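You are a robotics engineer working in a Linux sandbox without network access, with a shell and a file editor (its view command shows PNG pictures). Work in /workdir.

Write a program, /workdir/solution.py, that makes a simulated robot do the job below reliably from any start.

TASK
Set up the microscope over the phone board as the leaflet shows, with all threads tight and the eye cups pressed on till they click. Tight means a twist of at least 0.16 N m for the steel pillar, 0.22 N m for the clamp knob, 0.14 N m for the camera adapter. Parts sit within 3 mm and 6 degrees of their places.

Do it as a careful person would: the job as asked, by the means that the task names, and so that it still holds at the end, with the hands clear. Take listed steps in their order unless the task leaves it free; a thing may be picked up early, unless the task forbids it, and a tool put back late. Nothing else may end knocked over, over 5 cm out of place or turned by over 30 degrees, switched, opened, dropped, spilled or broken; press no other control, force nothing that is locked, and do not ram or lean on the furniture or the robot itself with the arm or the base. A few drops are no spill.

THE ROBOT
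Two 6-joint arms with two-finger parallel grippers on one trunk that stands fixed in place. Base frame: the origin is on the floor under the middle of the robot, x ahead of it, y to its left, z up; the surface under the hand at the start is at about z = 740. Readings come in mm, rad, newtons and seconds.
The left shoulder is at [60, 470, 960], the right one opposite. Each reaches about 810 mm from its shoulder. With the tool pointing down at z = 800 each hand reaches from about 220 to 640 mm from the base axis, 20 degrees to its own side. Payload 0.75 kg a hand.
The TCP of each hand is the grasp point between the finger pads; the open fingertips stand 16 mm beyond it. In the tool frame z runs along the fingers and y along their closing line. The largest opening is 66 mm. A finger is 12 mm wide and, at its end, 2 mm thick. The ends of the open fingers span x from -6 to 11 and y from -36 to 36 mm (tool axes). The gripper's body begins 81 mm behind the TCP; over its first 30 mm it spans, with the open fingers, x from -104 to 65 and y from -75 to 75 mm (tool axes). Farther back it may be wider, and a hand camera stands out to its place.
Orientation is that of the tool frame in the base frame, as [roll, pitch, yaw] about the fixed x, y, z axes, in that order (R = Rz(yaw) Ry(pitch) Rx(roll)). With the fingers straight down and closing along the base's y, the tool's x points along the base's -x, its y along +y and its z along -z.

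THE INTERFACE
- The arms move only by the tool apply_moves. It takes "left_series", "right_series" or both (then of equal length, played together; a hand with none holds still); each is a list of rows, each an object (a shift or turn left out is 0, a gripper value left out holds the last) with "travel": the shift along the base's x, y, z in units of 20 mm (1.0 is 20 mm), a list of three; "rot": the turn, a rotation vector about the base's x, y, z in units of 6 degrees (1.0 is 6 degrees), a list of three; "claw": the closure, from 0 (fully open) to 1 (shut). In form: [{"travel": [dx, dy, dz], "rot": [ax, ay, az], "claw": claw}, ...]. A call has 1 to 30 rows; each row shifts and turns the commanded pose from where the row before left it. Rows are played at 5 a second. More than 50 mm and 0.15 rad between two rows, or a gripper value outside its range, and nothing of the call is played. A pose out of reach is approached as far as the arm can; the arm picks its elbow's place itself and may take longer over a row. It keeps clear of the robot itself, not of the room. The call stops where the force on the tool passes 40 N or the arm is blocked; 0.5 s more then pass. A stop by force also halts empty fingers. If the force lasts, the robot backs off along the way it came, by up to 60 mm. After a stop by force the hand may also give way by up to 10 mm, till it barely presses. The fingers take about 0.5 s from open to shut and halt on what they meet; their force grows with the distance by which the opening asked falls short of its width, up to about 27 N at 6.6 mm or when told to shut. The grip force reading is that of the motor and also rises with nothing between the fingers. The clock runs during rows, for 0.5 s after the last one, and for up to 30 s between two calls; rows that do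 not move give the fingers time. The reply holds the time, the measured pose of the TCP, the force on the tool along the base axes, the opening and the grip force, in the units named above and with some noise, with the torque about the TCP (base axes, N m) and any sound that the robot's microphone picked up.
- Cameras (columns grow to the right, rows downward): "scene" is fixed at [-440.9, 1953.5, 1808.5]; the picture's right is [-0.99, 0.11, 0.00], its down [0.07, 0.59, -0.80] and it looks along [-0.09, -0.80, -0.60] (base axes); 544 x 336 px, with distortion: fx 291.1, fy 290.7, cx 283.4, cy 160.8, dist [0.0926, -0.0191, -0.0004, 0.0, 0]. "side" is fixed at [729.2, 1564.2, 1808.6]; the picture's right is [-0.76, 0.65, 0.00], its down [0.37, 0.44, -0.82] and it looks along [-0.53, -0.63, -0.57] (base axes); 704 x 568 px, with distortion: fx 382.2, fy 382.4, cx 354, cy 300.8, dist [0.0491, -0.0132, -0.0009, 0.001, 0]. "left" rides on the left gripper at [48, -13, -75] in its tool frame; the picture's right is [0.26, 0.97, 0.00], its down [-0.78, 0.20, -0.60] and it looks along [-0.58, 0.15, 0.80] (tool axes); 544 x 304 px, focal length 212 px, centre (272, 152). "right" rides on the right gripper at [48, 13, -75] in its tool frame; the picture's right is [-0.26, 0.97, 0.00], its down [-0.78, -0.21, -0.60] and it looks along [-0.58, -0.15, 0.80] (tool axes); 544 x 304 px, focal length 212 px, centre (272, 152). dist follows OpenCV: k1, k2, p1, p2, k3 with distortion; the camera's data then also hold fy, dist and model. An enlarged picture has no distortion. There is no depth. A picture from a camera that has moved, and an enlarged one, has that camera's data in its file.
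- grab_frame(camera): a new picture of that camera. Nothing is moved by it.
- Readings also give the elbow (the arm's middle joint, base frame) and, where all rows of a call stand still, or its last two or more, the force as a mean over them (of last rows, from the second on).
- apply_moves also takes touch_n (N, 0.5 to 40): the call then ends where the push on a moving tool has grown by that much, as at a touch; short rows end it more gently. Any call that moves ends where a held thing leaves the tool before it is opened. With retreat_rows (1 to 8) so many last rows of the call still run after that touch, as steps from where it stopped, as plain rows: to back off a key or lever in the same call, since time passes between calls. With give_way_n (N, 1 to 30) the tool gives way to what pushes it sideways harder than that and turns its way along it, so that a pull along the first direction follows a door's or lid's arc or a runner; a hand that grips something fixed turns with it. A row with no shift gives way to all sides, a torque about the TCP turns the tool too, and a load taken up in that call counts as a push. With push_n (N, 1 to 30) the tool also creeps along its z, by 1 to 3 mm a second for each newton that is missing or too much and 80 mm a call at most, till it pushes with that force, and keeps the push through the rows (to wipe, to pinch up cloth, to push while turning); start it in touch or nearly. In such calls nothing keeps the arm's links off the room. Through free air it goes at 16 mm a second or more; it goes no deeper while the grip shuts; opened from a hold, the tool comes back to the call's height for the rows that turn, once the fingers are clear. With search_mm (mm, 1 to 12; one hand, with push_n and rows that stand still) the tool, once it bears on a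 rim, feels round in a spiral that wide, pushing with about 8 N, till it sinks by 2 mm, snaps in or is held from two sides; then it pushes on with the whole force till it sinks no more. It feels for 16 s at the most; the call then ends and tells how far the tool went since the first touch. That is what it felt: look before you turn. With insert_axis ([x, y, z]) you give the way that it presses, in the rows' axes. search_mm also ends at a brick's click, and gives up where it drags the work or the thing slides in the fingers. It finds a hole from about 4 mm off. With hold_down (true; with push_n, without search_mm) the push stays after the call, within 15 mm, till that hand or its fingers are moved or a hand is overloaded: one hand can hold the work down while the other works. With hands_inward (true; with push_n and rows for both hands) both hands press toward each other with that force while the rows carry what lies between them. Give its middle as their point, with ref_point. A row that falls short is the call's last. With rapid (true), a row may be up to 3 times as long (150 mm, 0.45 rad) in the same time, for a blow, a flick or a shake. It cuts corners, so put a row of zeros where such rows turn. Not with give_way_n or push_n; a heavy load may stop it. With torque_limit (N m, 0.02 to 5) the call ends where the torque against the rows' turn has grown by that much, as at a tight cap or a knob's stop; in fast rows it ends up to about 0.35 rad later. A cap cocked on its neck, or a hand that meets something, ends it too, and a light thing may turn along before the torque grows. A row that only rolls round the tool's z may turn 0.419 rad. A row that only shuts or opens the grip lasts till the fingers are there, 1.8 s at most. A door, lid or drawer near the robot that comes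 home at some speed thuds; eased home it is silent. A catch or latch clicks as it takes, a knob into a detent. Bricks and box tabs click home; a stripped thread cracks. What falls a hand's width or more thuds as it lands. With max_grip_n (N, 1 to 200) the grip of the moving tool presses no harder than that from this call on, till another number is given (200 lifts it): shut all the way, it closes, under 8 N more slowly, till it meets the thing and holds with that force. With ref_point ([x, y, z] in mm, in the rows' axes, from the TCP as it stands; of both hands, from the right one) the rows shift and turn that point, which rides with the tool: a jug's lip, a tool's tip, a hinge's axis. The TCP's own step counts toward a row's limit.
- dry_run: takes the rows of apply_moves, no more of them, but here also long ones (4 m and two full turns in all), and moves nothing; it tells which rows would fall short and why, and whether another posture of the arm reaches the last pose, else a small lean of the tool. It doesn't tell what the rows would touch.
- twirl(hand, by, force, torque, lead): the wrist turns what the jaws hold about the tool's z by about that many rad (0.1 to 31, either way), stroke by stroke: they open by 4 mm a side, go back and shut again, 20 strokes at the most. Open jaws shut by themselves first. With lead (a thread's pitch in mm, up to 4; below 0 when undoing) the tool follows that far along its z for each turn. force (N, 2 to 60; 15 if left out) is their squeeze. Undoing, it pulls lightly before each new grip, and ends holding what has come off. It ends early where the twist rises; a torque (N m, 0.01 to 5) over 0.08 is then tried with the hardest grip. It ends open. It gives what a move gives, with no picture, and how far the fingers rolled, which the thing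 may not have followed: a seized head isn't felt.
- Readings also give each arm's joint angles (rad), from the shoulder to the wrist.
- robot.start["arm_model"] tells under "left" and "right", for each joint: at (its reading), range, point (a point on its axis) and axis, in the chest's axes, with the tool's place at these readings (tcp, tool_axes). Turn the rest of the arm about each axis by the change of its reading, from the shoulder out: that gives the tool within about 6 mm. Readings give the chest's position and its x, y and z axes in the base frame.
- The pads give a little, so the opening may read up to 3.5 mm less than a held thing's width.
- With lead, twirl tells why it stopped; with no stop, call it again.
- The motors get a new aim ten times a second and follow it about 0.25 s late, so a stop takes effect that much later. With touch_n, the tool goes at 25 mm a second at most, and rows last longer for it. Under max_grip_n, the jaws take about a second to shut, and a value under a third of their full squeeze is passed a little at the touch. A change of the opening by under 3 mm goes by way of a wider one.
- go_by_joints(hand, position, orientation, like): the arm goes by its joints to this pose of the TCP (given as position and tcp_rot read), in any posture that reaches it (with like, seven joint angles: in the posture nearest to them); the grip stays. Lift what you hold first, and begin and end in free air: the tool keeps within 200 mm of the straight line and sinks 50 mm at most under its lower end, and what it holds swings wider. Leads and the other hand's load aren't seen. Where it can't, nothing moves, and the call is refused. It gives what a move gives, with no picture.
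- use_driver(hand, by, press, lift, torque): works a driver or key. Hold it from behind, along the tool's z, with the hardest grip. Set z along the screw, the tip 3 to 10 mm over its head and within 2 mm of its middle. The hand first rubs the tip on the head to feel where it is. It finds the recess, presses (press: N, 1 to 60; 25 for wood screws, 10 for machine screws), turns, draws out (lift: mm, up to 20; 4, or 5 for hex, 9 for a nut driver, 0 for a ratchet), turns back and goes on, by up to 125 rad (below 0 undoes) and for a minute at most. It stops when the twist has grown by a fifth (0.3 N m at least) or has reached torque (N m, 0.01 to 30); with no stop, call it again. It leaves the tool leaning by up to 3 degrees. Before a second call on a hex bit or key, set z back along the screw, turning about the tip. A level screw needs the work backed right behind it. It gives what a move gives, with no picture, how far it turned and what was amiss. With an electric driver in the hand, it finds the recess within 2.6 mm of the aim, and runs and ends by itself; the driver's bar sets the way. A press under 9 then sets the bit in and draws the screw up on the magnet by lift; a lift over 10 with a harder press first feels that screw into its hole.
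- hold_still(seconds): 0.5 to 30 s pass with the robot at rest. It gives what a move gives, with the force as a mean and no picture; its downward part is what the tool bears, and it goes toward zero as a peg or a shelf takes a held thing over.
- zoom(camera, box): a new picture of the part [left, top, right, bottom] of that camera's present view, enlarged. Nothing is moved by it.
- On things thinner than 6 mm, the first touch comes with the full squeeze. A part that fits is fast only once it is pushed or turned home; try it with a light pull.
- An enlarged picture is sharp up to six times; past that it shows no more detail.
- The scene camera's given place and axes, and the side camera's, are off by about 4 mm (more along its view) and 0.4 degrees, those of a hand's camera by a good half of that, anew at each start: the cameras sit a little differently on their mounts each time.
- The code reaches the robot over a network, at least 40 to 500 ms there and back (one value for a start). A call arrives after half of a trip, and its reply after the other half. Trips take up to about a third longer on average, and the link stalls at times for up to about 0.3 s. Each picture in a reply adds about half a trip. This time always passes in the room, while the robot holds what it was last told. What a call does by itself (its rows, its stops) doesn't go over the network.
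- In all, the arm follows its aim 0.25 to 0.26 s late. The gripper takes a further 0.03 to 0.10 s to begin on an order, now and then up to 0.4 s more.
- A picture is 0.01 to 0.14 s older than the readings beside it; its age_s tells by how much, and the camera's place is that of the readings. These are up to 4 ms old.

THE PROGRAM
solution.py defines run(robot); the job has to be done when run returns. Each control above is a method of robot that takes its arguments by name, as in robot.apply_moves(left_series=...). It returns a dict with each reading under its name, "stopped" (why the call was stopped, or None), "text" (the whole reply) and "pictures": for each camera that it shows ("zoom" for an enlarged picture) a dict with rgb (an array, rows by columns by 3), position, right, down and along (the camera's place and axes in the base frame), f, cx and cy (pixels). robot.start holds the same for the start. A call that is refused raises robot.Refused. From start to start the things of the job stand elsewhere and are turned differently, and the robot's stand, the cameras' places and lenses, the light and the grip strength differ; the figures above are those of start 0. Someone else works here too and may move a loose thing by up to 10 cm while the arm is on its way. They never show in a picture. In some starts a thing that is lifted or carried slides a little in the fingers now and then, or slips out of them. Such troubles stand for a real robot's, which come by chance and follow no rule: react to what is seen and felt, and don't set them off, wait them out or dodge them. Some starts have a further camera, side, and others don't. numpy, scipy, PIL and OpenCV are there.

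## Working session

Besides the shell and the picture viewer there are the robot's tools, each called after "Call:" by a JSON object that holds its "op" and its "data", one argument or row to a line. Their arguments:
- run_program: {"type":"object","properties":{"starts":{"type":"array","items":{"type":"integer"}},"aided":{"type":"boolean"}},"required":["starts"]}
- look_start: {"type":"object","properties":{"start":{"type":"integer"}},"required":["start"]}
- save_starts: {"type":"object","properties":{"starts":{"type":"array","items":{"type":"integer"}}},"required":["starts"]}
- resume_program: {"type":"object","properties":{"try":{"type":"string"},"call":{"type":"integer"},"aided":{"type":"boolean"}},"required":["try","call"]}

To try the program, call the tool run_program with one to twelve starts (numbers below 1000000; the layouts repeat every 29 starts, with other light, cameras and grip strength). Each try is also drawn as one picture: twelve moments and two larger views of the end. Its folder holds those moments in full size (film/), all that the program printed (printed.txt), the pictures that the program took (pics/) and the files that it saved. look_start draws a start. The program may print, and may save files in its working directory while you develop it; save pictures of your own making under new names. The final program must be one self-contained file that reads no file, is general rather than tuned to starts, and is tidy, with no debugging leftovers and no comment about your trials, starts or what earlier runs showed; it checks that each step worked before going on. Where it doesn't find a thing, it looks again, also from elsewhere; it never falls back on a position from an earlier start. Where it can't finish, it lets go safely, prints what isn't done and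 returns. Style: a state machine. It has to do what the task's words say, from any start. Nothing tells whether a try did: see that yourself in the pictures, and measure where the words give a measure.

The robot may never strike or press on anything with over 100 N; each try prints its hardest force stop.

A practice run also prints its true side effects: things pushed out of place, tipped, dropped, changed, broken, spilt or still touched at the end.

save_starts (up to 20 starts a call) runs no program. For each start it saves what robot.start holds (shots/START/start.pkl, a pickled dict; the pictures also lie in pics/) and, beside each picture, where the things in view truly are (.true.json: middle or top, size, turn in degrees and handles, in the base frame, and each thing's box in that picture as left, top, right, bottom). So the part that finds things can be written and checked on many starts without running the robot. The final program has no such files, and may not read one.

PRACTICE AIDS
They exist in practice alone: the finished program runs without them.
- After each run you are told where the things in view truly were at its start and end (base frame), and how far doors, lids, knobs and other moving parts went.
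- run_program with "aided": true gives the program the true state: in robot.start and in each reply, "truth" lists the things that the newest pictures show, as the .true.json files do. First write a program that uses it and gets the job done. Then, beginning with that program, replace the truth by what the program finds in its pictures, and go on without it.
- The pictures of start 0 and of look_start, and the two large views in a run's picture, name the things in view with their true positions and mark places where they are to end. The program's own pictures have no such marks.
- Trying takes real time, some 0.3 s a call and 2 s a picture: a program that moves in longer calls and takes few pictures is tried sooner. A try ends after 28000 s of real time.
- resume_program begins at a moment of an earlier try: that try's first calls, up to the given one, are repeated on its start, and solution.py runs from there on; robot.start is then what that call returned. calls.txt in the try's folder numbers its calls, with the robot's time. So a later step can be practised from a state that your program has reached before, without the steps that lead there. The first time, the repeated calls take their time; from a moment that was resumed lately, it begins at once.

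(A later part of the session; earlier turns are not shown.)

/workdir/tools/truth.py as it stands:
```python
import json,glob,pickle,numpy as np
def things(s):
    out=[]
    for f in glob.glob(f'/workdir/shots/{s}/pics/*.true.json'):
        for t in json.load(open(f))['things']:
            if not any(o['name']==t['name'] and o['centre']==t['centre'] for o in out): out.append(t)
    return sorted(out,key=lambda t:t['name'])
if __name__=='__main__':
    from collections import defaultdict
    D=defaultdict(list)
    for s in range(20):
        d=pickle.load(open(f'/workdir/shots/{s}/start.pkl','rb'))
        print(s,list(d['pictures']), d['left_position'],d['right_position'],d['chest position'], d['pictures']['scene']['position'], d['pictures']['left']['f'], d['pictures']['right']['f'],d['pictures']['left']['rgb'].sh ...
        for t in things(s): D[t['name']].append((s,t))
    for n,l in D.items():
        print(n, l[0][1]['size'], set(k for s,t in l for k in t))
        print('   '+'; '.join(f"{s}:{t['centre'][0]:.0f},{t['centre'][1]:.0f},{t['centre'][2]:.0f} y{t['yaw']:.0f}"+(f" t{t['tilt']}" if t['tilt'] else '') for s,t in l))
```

View /workdir/leaflet_a.png

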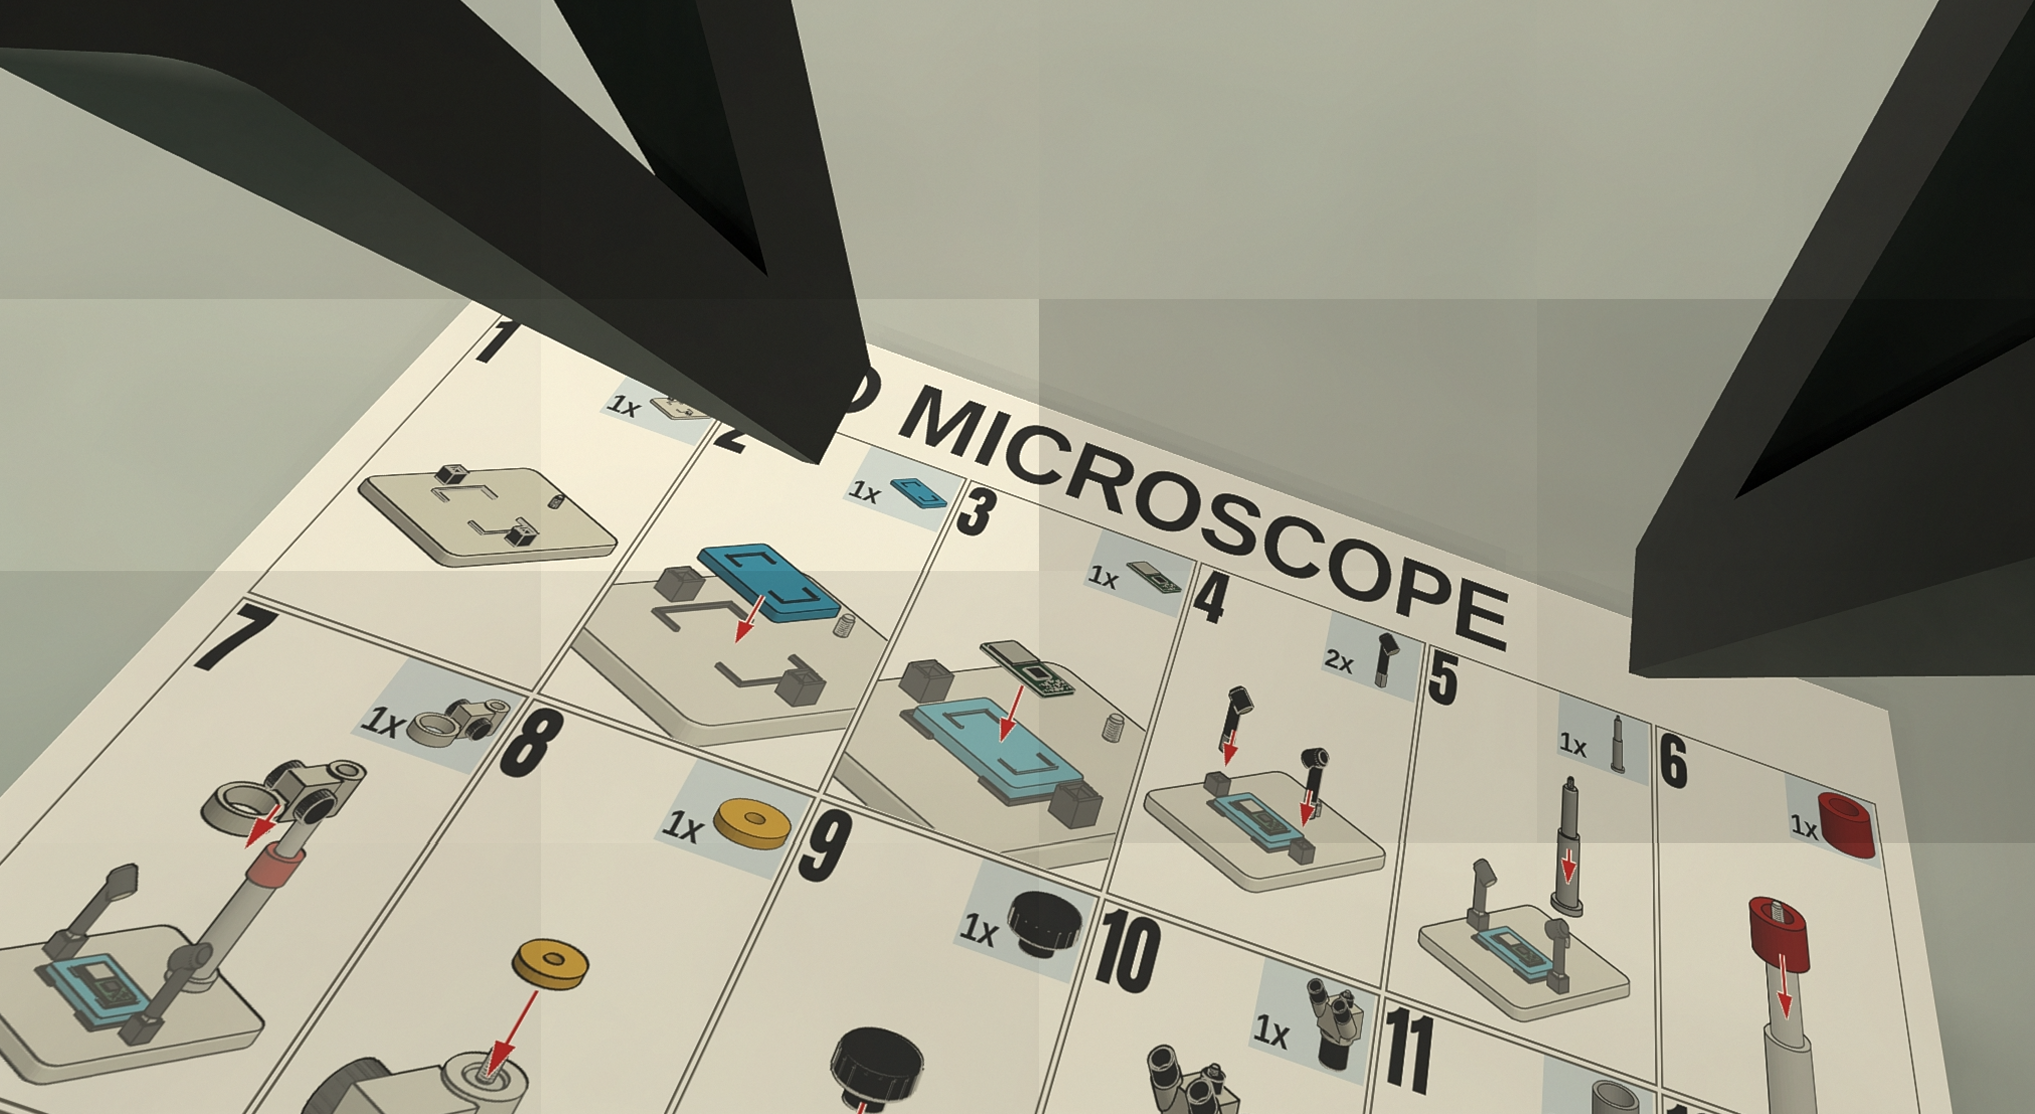

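View /workdir/leaflet_b.png

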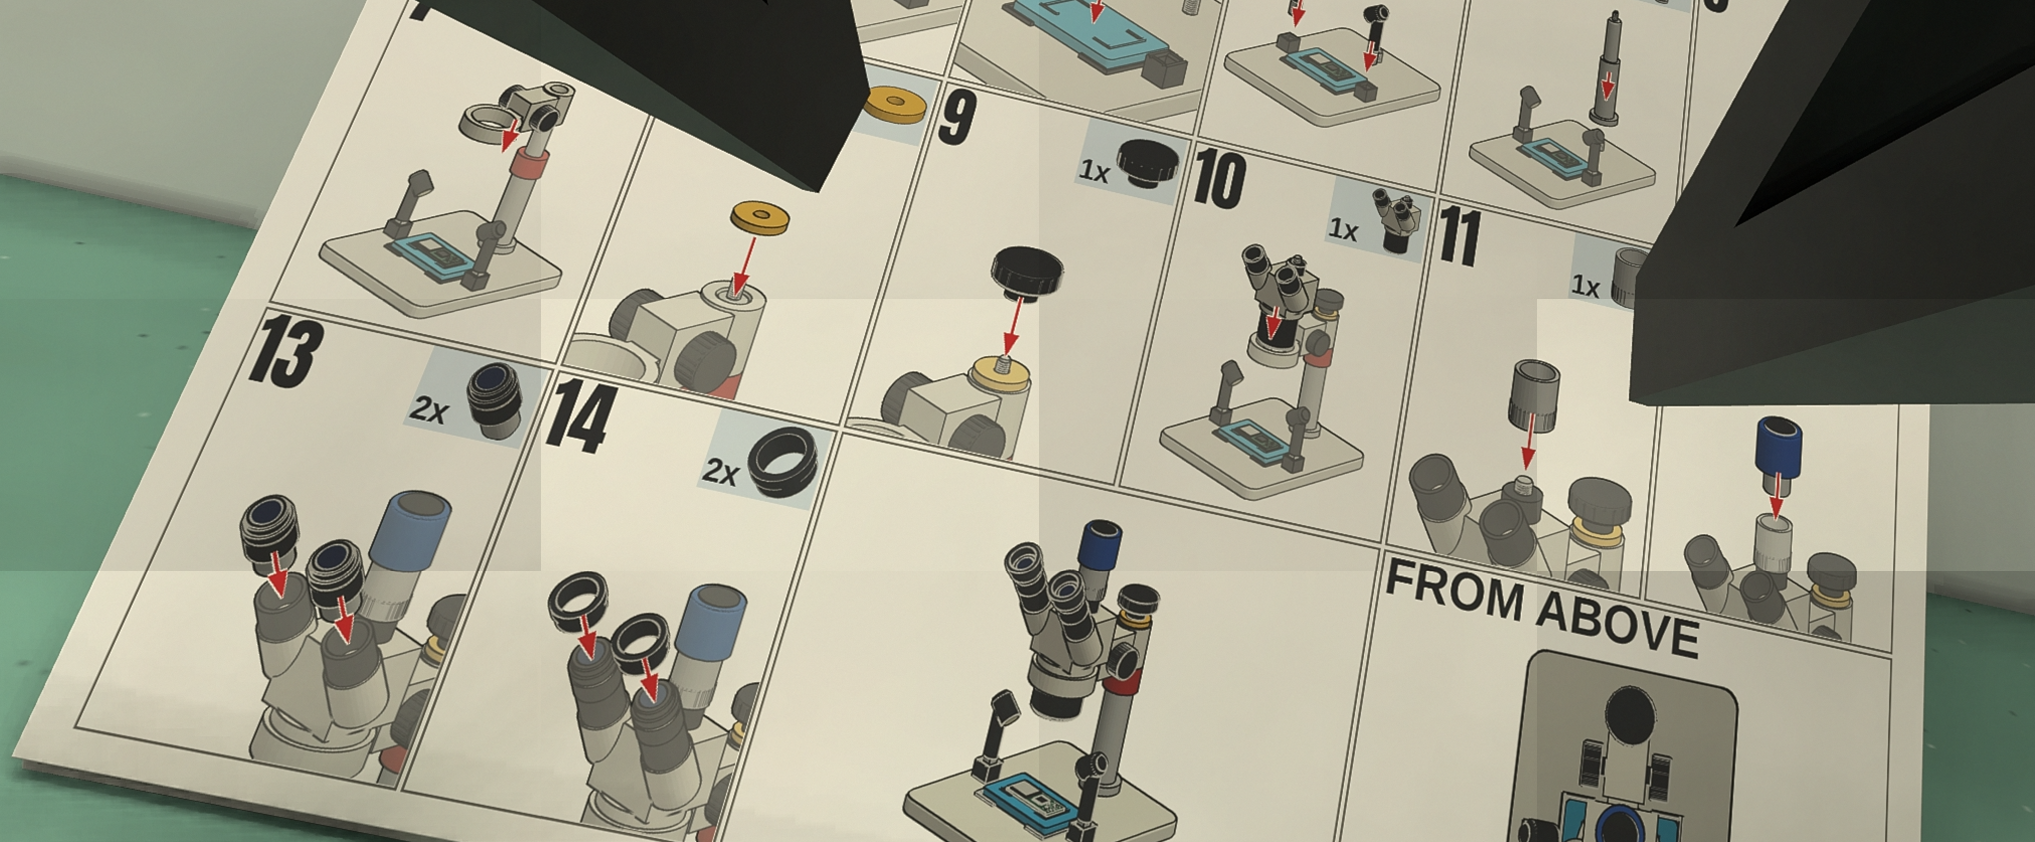

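```bash
cd /workdir; ls start0/pics shots/0/pics; cat tools/calfit.py tools/fitbase.py tools/shapefit.py tools/models.py; python -c "
import sys; sys.path.insert(0,'tools')
from truth import things
for t in things(0): print(t)
"
```

```text
shots/0/pics:
000_left.json
000_left.png
000_left.true.json
000_right.json
000_right.png
000_right.true.json
000_scene.json
000_scene.png
000_scene.true.json
000_side.json
000_side.png
000_side.true.json

start0/pics:
000_left.json
000_left.png
000_right.json
000_right.png
000_scene.json
000_scene.png
000_side.json
000_side.png
import sys; sys.path.insert(0,'/workdir/tools')
from dev import *
import kin as K
S=load(10); globals().update({k:v for k,v in vars(S).items() if not k.startswith('__')})
from scipy.optimize import least_squares
D=pickle.load(open('/workdir/tools/cal.pkl','rb'))
def frames(q):
    T=turn_z(q[0]); F=[T]; T=T@turn_y(q[1]); F.append(T); T=T@shift(59.55,0,300)@turn_y(q[2]); F.append(T)
    T=T@shift(0,0,200)@turn_z(q[3]); F.append(T); T=T@shift(0,0,100)@turn_y(q[4]); F.append(T); T=T@turn_z(q[5]); F.append(T); F.append(T@shift(0,0,199.74)); return F
AX=[2,1,1,2,1,2]
def grav(q):
    F=frames(q); ms=[(0.8,1,(20,0,200)),(0.32,2,(0,0,110)),(0.41,3,(0,0,50)),(0.11,4,(0,0,45)),(0.62,5,(-10,0,100))]
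    t=np.zeros(6)
    for m,k,c in ms:
        p=apply(F[k],c)
        for j in range(k+1): t[j]+=np.cross((p-F[j][:3,3])/1000,[0,0,-9.81*m])@F[j][:3,AX[j]]
    return t
if __name__=='__main__':
  for run in ('012_start17','012_start15'):
    for h in ('right','left'):
        V=[d for d in D if d['run']==run and d['h']==h and d['share']>0.6]
        Q=np.array([K.ik(h,K.readT(d['r'],h),K.readq(d['r'],h)) for d in V]); QC=np.array([d['qc'][h] for d in V]); G=np.array([grav(q) for q in Q])
        if h=='right': print('read q - ik',np.abs(Q-np.array([K.readq(d['r'],h) for d in V])).max(0)*1000)
        def model(x,i,mode):
            dq=x[:6]+x[6:12]*G[i]+x[21:27]*np.tanh(G[i]/0.03)+x[27:33]*(QC[i]-Q[i])
            return pose(p=K.SH[h]+x[18:21])@frames(Q[i]+dq)[-1]@K.cam0(h)@nudge(x[12:18])
        for mode,sg in (('offs',dict()),('flex',dict(f=1)),('flex+lash',dict(f=1,l=1)),('flex+lash+cmd',dict(f=1,l=1,c=1))):
            sig=np.r_[[0.03]*6,[0.03*sg.get('f',1e-6)]*6,[2]*3,[0.01]*3,[1]*3,[0.02*sg.get('l',1e-6)]*6,[1*sg.get('c',1e-6)]*6]
            def res(z,raw=False):
                x=z*sig; out=[]
                for i,d in enumerate(V):
                    e=offset(model(x,i,mode)@d['rel'],shift(518,-65,740))
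                    cov=np.linalg.inv(d['info']+np.eye(6)*1e-4)+np.diag([.3,.3,.3,.002,.002,.002])**2
                    out.append(e if raw else np.linalg.cholesky(np.linalg.inv(cov)).T@e)
                return np.array(out) if raw else np.r_[np.concatenate(out),z]
            r=least_squares(res,np.zeros(33),loss='soft_l1'); x=r.x*sig; E=res(r.x,True)
            print(run,h,mode,len(V),'cost',round(r.cost,1),'rms',np.sqrt((E**2).mean(0))*[1,1,1,57,57,57])
            print('   off',x[:6]*57.3,'flex',x[6:12]*57.3,'lash',x[21:27]*57.3,'cmd',x[27:33],'\n   cam',x[12:18]*[1,1,1,57,57,57],'sh',x[18:21])
        print('   raw',np.sqrt((res(np.zeros(33),True)**2).mean(0))*[1,1,1,57,57,57], 'G',G.min(0),G.max(0))
import sys; sys.path.insert(0,'tools')
from shapefit import *
def base(L,W,H,corner,fil,sx,ix,iy,bw,bh,arm,oy,so,si,sh,tx,tr,th):
    s=Shape(2.0)
    s.box((-L/2,-W/2,0),(L/2,W/2,H),WHITE,corner=corner,fillet=fil,foot=0.2)
    for sg in (0,np.pi):
        F=shift(sx,0,H)@turn_z(sg)
        s.box((-ix-bw,iy,0),(ix+bw,iy+bw,bh),BLACK,F,foot=1)
        for x in (-ix-bw,ix): s.box((x,iy-arm,0),(x+bw,iy,bh),BLACK,F,foot=1,hidden=(1,))
        s.box((-so,oy-so,0),(so,oy+so,sh),BLACK,F,foot=1)
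    s.lathe([(tr,H,H+th,METAL)],shift(tx,0,0))
    return s.done()

par=dict(L=215,W=170,H=18,corner=14,fil=2,sx=-15,ix=29,iy=45,bw=2.5,bh=3,arm=22.5,oy=66,so=9,si=5.5,sh=16,tx=75,tr=5,th=13)
if __name__=='__main__':
  views=[]; meta=[]
  for run in ('012_start17','012_start15'):
    for d,r,h,qc in shots(run):
        pic=Picture(d,picT(d)); T,share,e=locate_cam(pic,base(**par),shift(518,-65,740)); views.append((pic,T)); meta.append((run,h,r,qc))
  par,_=shapefit(base,par,{'*':2,'L':0,'si':0},views[::3],rounds=6,w0=(1.5,1,0.8))
  out=[]
  for (pic,T),m in zip(views,meta):
    b=Body(base(**par),T); u=Unknown(T,spread(30,30,6,10),[b]); f=Fit([pic],[b],[u]); f.refine((2,1.2,0.8,0.8))
    out.append(dict(run=m[0],h=m[1],r=m[2],qc=m[3],cam=pic.T,rel=inv(pic.T)@b.T,info=f.seen,share=f.share(b)))
  pickle.dump(out,open('/tmp/cal.pkl','wb')); print(np.array([o['share'] for o in out]))
from dev import *
S=load(30); globals().update({k:v for k,v in vars(S).items() if not k.startswith('__')})
def shapefit(build,par,sig,views,rounds=6,cov=None,w0=(4,2.5,1.5,1,0.8,0.8,0.8,0.8),verbose=True):
    "views: list of (Picture, T_body[, kwargs]); body poses are refitted per view; par dict, sig dict of prior sigmas"
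    names=[k for k in par if sig.get(k,sig.get('*',2))>0]; p0=dict(par); par=dict(par)
    cov=spread(30,30,6,10) if cov is None else cov
    starts=[v[1] for v in views]; Ts=list(starts)
    for rd in range(rounds):
        width=w0[min(rd,len(w0)-1)]
        H=np.diag([1/sig.get(k,sig.get('*',2))**2 for k in names]); g=-H@np.array([par[k]-p0[k] for k in names]); cache={}; bodies=[]; shares=[]
        for i,v in enumerate(views):
            pic=v[0]; kw=v[2] if len(v)>2 else {}; key=str(kw)
            if key not in cache: cache[key]=(build(**par,**kw),[build(**{**par,k:par[k]+1e-3},**kw) for k in names])
            sh,alt=cache[key]
            b=Body(sh,Ts[i]); u=Unknown(Ts[i],cov,[b]); u.start=starts[i]; f=Fit([pic],[b],[u]); f.refine((width*1.5,width)); Ts[i]=b.T; bodies.append(b); shares.append(f.share(b))
            tr=list(f.traces())
            if not tr: continue
            _,_,px,n,w,flow,idx=tr[0]; J=np.einsum('nk,nkj->nj',n,flow); T=inv(pic.T)@b.T; Jp=np.zeros((len(px),len(names)))
            for j,a in enumerate(alt):
                if a.edges.shape!=sh.edges.shape: continue
                p2,_,_,_,i2=a.outline(inv(T)[:3,3]); pos=np.clip(np.searchsorted(i2,idx),0,len(i2)-1)
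                Jp[:,j]=np.where(i2[pos]==idx,((pic.project(apply(T,p2[pos]))-px)*n).sum(1)/1e-3,0)
            pl,cl=pic.crossings(px,n,int(2.5*width+2)); m=cl*np.exp(-0.5*(pl/width)**2); fo=m.sum(1); tw=w*fo/(fo+0.25)*0.25/width**2; gap=(m*pl).sum(1)/(fo+1e-9)
            A=(J.T*tw)@J+u.info; Bm=(J.T*tw)@Jp; Ai=np.linalg.inv(A)
            H=H+(Jp.T*tw)@Jp-Bm.T@Ai@Bm; g=g+Jp.T@(tw*gap)-Bm.T@Ai@(J.T@(tw*gap)-u.info@offset(u.start,u.T))
        d=np.linalg.solve(H,g)*1.3
        for k,x in zip(names,d): par[k]+=x
    sd=np.sqrt(np.diag(np.linalg.inv(H)))
    if verbose: print(', '.join(f'{k}={par[k]:.2f}({s:.2f})' for k,s in zip(names,sd))); print('shares',np.array(shares))
    return par,bodies
def locate(pic,shape,T,cov):
    b=Body(shape,T); u=Unknown(T,cov,[b]); f=Fit([pic],[b],[u]); e=f.run(); return b.T,f.share(b),e
def locate_cam(pic,shape,T,cov=None):
    "the error is taken as a turn about the camera"
    b=Body(shape,T); u=Unknown(pic.T,spread(6,6,3,2) if cov is None else cov,[b]); f=Fit([pic],[b],[u]); e=f.run(); return b.T,f.share(b),e
import sys; sys.path.insert(0,'/workdir/tools')
from shapefit import *
def arm(sr,sb,sh,rx,rr,rb,rh,b0,b1,bw,bh,kx,kz,kr,k0,k1):
    s=Shape()
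    s.lathe([(sr,0,sh,WHITE)],bore=sb); s.lathe([(rr,0,rh,WHITE)],shift(-rx,0,0),bore=rb)
    s.box((-b1,-bw,0),(-b0,bw,bh),WHITE,fillet=2,weight=0.6); s.box((-rx+rb+1,-12,0),(-b1+1,12,rh-0.1),WHITE,weight=0)
    for sg in (1,-1): s.lathe([(kr,k0,k1,BLACK,1,1)],shift(-kx,0,kz)@turn_x(sg*np.pi/2),foot=1)
    return s.done()
def head(br,bh,fr,fh,xb,xf,xf2,w,w2,zt,zt2,px,pr,ph,sr,sh,tx,ty,tz,ta,t0,t1,wr,kr,kb):
    s=Shape()
    s.lathe([(br,0,bh,BLACK,1,0),(fr,bh,fh,WHITE)])
    s.hull([(x,sg*y,z) for sg in (1,-1) for x,y,z in ((xb,w,fh+3),(xb,w,zt),(xf,w,zt),(xf,w,fh+3),(xf2,w2,fh+3),(xf2,w2,zt2))],WHITE,fillet=3,weight=0.5)
    s.lathe([(pr,zt+3,ph,BLACK),(sr,ph,sh,METAL,0,1)],shift(px,0,0))
    for sg in (1,-1): s.lathe([(wr,-t0,-t1,WHITE,3,0),(kr,-t1,0,BLACK)],shift(tx,sg*ty,tz)@turn_y(-ta*DEG),bore=kb,floor=-25)
    return s.done()
def lamp(a,sl,sr,hz,ha,hr,h0,h1,lr):
    s=Shape(1.0)
    s.box((-a,-a,0),(a,a,sl),METAL,fillet=0.7,foot=1); s.lathe([(sr,sl,hz,BLACK)],foot=1)
    F=shift(0,0,hz)@turn_y(ha*DEG); s.lathe([(hr,-h0,h1,BLACK,2.5,0.5)],F,foot=1); s.mark(F,lr,h1,WHITE)
    return s.done()
def eyepiece(r0,h0,r1,b0,b1,h1,r2,h2,lr):
    s=Shape(1.2).lathe([(r0,0,h0,METAL,1),(r1,h0,b0,BLACK),(r1,b0,b1,WHITE),(r1,b1,h1,BLACK,0,0.5),(r2,h1,h2,BLACK,0,1)]); s.mark(EYE,lr,h2,BLUE,0.6); return s.done()
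def cup(r0,h0,r1,h1,b): return Shape(1.2).lathe([(r0,0,h0,BLACK),(r1,h0,h1,BLACK)],bore=b).done()
def camera(r0,h0,r1,h1,lr,f):
    s=Shape(1.2).lathe([(r0,0,h0,METAL,1),(r1,h0,h1,BLUE,f,f)]); s.mark(EYE,lr,h1,BLACK); return s.done()
def adapter(r,h,b,fl): return Shape(1.2).lathe([(r,0,h,METAL)],bore=b,floor=fl).done()
def collar(r,h,b): return Shape(1.2).lathe([(r,0,h,RED)],bore=b).done()
def washer(r,h,b): return Shape(1.2).lathe([(r,0,h,YELLOW)],bore=b).done()
def knob(r0,h0,r1,h1,f): return Shape(1.2).lathe([(r0,0,h0,BLACK),(r1,h0,h1,BLACK,f,f)]).done()
def pillar(r0,h0,r1,h1,r2,h2,r3,h3): return Shape().lathe([(r0,0,h0,METAL),(r1,h0,h1,METAL),(r2,h1,h2,METAL,0,1),(r3,h2,h3,METAL,0,1)]).done()
def mat(a,b,h,c,ix,iy,w,rh,al):
    s=Shape().box((-a,-b,0),(a,b,h),CYAN,corner=c,fillet=0.8)
    for sg in (0,np.pi):
        F=shift(0,0,h)@turn_z(sg)
        s.box((-ix-w,iy,0),(ix+w,iy+w,rh),CYAN,F,weight=0.3,foot=1)
        for x in (-ix-w,ix): s.box((x,iy-al,0),(x+w,iy,rh),CYAN,F,weight=0.3,foot=1,hidden=(1,))
    return s.done()
def board(a,b,h,s0,s1,sw,sh,c0,c1,cw,ch):
    s=Shape(1.2).box((-a,-b,0),(a,b,h),GREEN)
    s.box((-sw,s0,h),(sw,s1,sh),METAL,foot=1); s.box((-cw,c0,h),(cw,c1,ch),BLACK,weight=0.6); return s.done()
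P=dict(
arm=dict(sr=16.5,sb=10,sh=40,rx=90,rr=34,rb=26,rh=20,b0=14,b1=52,bw=15,bh=39,kx=33,kz=20,kr=15,k0=20,k1=34),
head=dict(br=25,bh=45,fr=30,fh=51,xb=30,xf=-5,xf2=-22,w=20,w2=14,zt=92,zt2=70,px=14,pr=11,ph=106,sr=5,sh=116,tx=-38,ty=31,tz=122,ta=25,t0=60,t1=20,wr=15.5,kr=14,kb=12),
lamp=dict(a=4.7,sl=18,sr=6,hz=68,ha=125,hr=10,h0=12,h1=14,lr=8),
eyepiece=dict(r0=11.5,h0=20,r1=15,b0=34,b1=36,h1=43,r2=13,h2=50,lr=9),
cup=dict(r0=16,h0=8,r1=17,h1=16,b=13),
camera=dict(r0=11.5,h0=18,r1=19,h1=54,lr=14,f=2),
adapter=dict(r=14.5,h=34,b=12,fl=14), collar=dict(r=17,h=25,b=10), washer=dict(r=15,h=5,b=4.3),
knob=dict(r0=9,h0=9,r1=19.5,h1=22,f=1.5), pillar=dict(r0=19,h0=7,r1=13,h1=97,r2=9.5,h2=160,r3=4,h3=173),
mat=dict(a=28,b=44,h=6,c=4,ix=14,iy=30,w=2,rh=3,al=14), board=dict(a=13,b=29,h=2.5,s0=4,s1=26,sw=11,sh=5,c0=-11,c1=0,cw=6,ch=4))
{'name': 'blue camera', 'centre': [492.0, -520.0, 767.0], 'size': [38.0, 38.0, 54.0], 'yaw': -161.0, 'tilt': 0, 'foot_top_z': [740.0, 794.0], 'box': [125, 270, 136, 281]}
{'name': 'brass washer', 'centre': [339.0, 136.0, 742.0], 'size': [32.0, 30.0, 5.0], 'yaw': 10.0, 'tilt': 0, 'foot_top_z': [740.0, 745.0], 'box': [210, 324, 217, 329]}
{'name': 'camera adapter', 'centre': [352.0, -351.0, 757.0], 'size': [30.0, 29.0, 34.0], 'yaw': 141.0, 'tilt': 0, 'foot_top_z': [740.0, 774.0]}
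{'name': 'clamp knob', 'centre': [372.0, 195.0, 751.0], 'size': [40.0, 40.0, 22.0], 'yaw': 15.0, 'tilt': 0, 'foot_top_z': [740.0, 762.0], 'box': [206, 330, 216, 338]}
{'name': 'eye cup', 'centre': [573.0, -416.0, 748.0], 'size': [36.0, 34.0, 16.0], 'yaw': -81.0, 'tilt': 0, 'foot_top_z': [740.0, 756.0], 'box': [116, 289, 125, 296]}
{'name': 'eye cup', 'centre': [537.0, -212.0, 748.0], 'size': [36.0, 34.0, 16.0], 'yaw': -26.0, 'tilt': 0, 'foot_top_z': [740.0, 756.0], 'box': [136, 304, 145, 312]}
{'name': 'eyepiece', 'centre': [463.0, -360.0, 765.0], 'size': [30.0, 30.0, 50.0], 'yaw': -115.0, 'tilt': 0, 'foot_top_z': [740.0, 790.0], 'box': [142, 281, 150, 292]}
{'name': 'eyepiece', 'centre': [605.0, -320.0, 765.0], 'size': [30.0, 30.0, 50.0], 'yaw': -155.0, 'tilt': 0, 'foot_top_z': [740.0, 790.0], 'box': [113, 295, 121, 306]}
{'name': 'focus arm', 'centre': [533.0, 160.0, 760.0], 'size': [70.0, 140.0, 40.0], 'yaw': -79.0, 'tilt': 0, 'foot_top_z': [740.0, 780.0], 'box': [150, 336, 188, 359]}
{'name': 'microscope head', 'centre': [386.0, -227.0, 804.0], 'size': [94.0, 84.0, 128.0], 'yaw': 97.0, 'tilt': 0, 'foot_top_z': [740.0, 868.0], 'box': [155, 273, 181, 297]}
{'name': 'phone board', 'centre': [395.0, 301.0, 754.0], 'size': [58.0, 26.0, 5.0], 'yaw': -53.0, 'tilt': 0, 'foot_top_z': [752.0, 757.0], 'box': [209, 346, 225, 352]}
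{'name': 'red collar', 'centre': [662.0, 104.0, 752.0], 'size': [36.0, 34.0, 25.0], 'yaw': -96.0, 'tilt': 0, 'foot_top_z': [740.0, 765.0], 'box': [130, 348, 137, 358]}
{'name': 'spot lamp', 'centre': [694.0, -357.0, 753.0], 'size': [31.0, 20.0, 81.0], 'yaw': 54.0, 'tilt': 96, 'foot_top_z': [737.0, 768.0], 'box': [87, 303, 105, 310]}
{'name': 'spot lamp', 'centre': [281.0, -260.0, 748.0], 'size': [31.0, 20.0, 81.0], 'yaw': -39.0, 'tilt': 87, 'foot_top_z': [735.0, 761.0], 'box': [188, 280, 196, 290]}
{'name': 'stage mat', 'centre': [319.0, 42.0, 745.0], 'size': [88.0, 56.0, 9.0], 'yaw': -136.0, 'tilt': 0, 'foot_top_z': [740.0, 749.0], 'box': [199, 308, 218, 322]}
{'name': 'steel pillar', 'centre': [677.0, 208.0, 826.0], 'size': [40.0, 38.0, 173.0], 'yaw': -98.0, 'tilt': 0, 'foot_top_z': [740.0, 913.0], 'box': [118, 337, 143, 376]}
```

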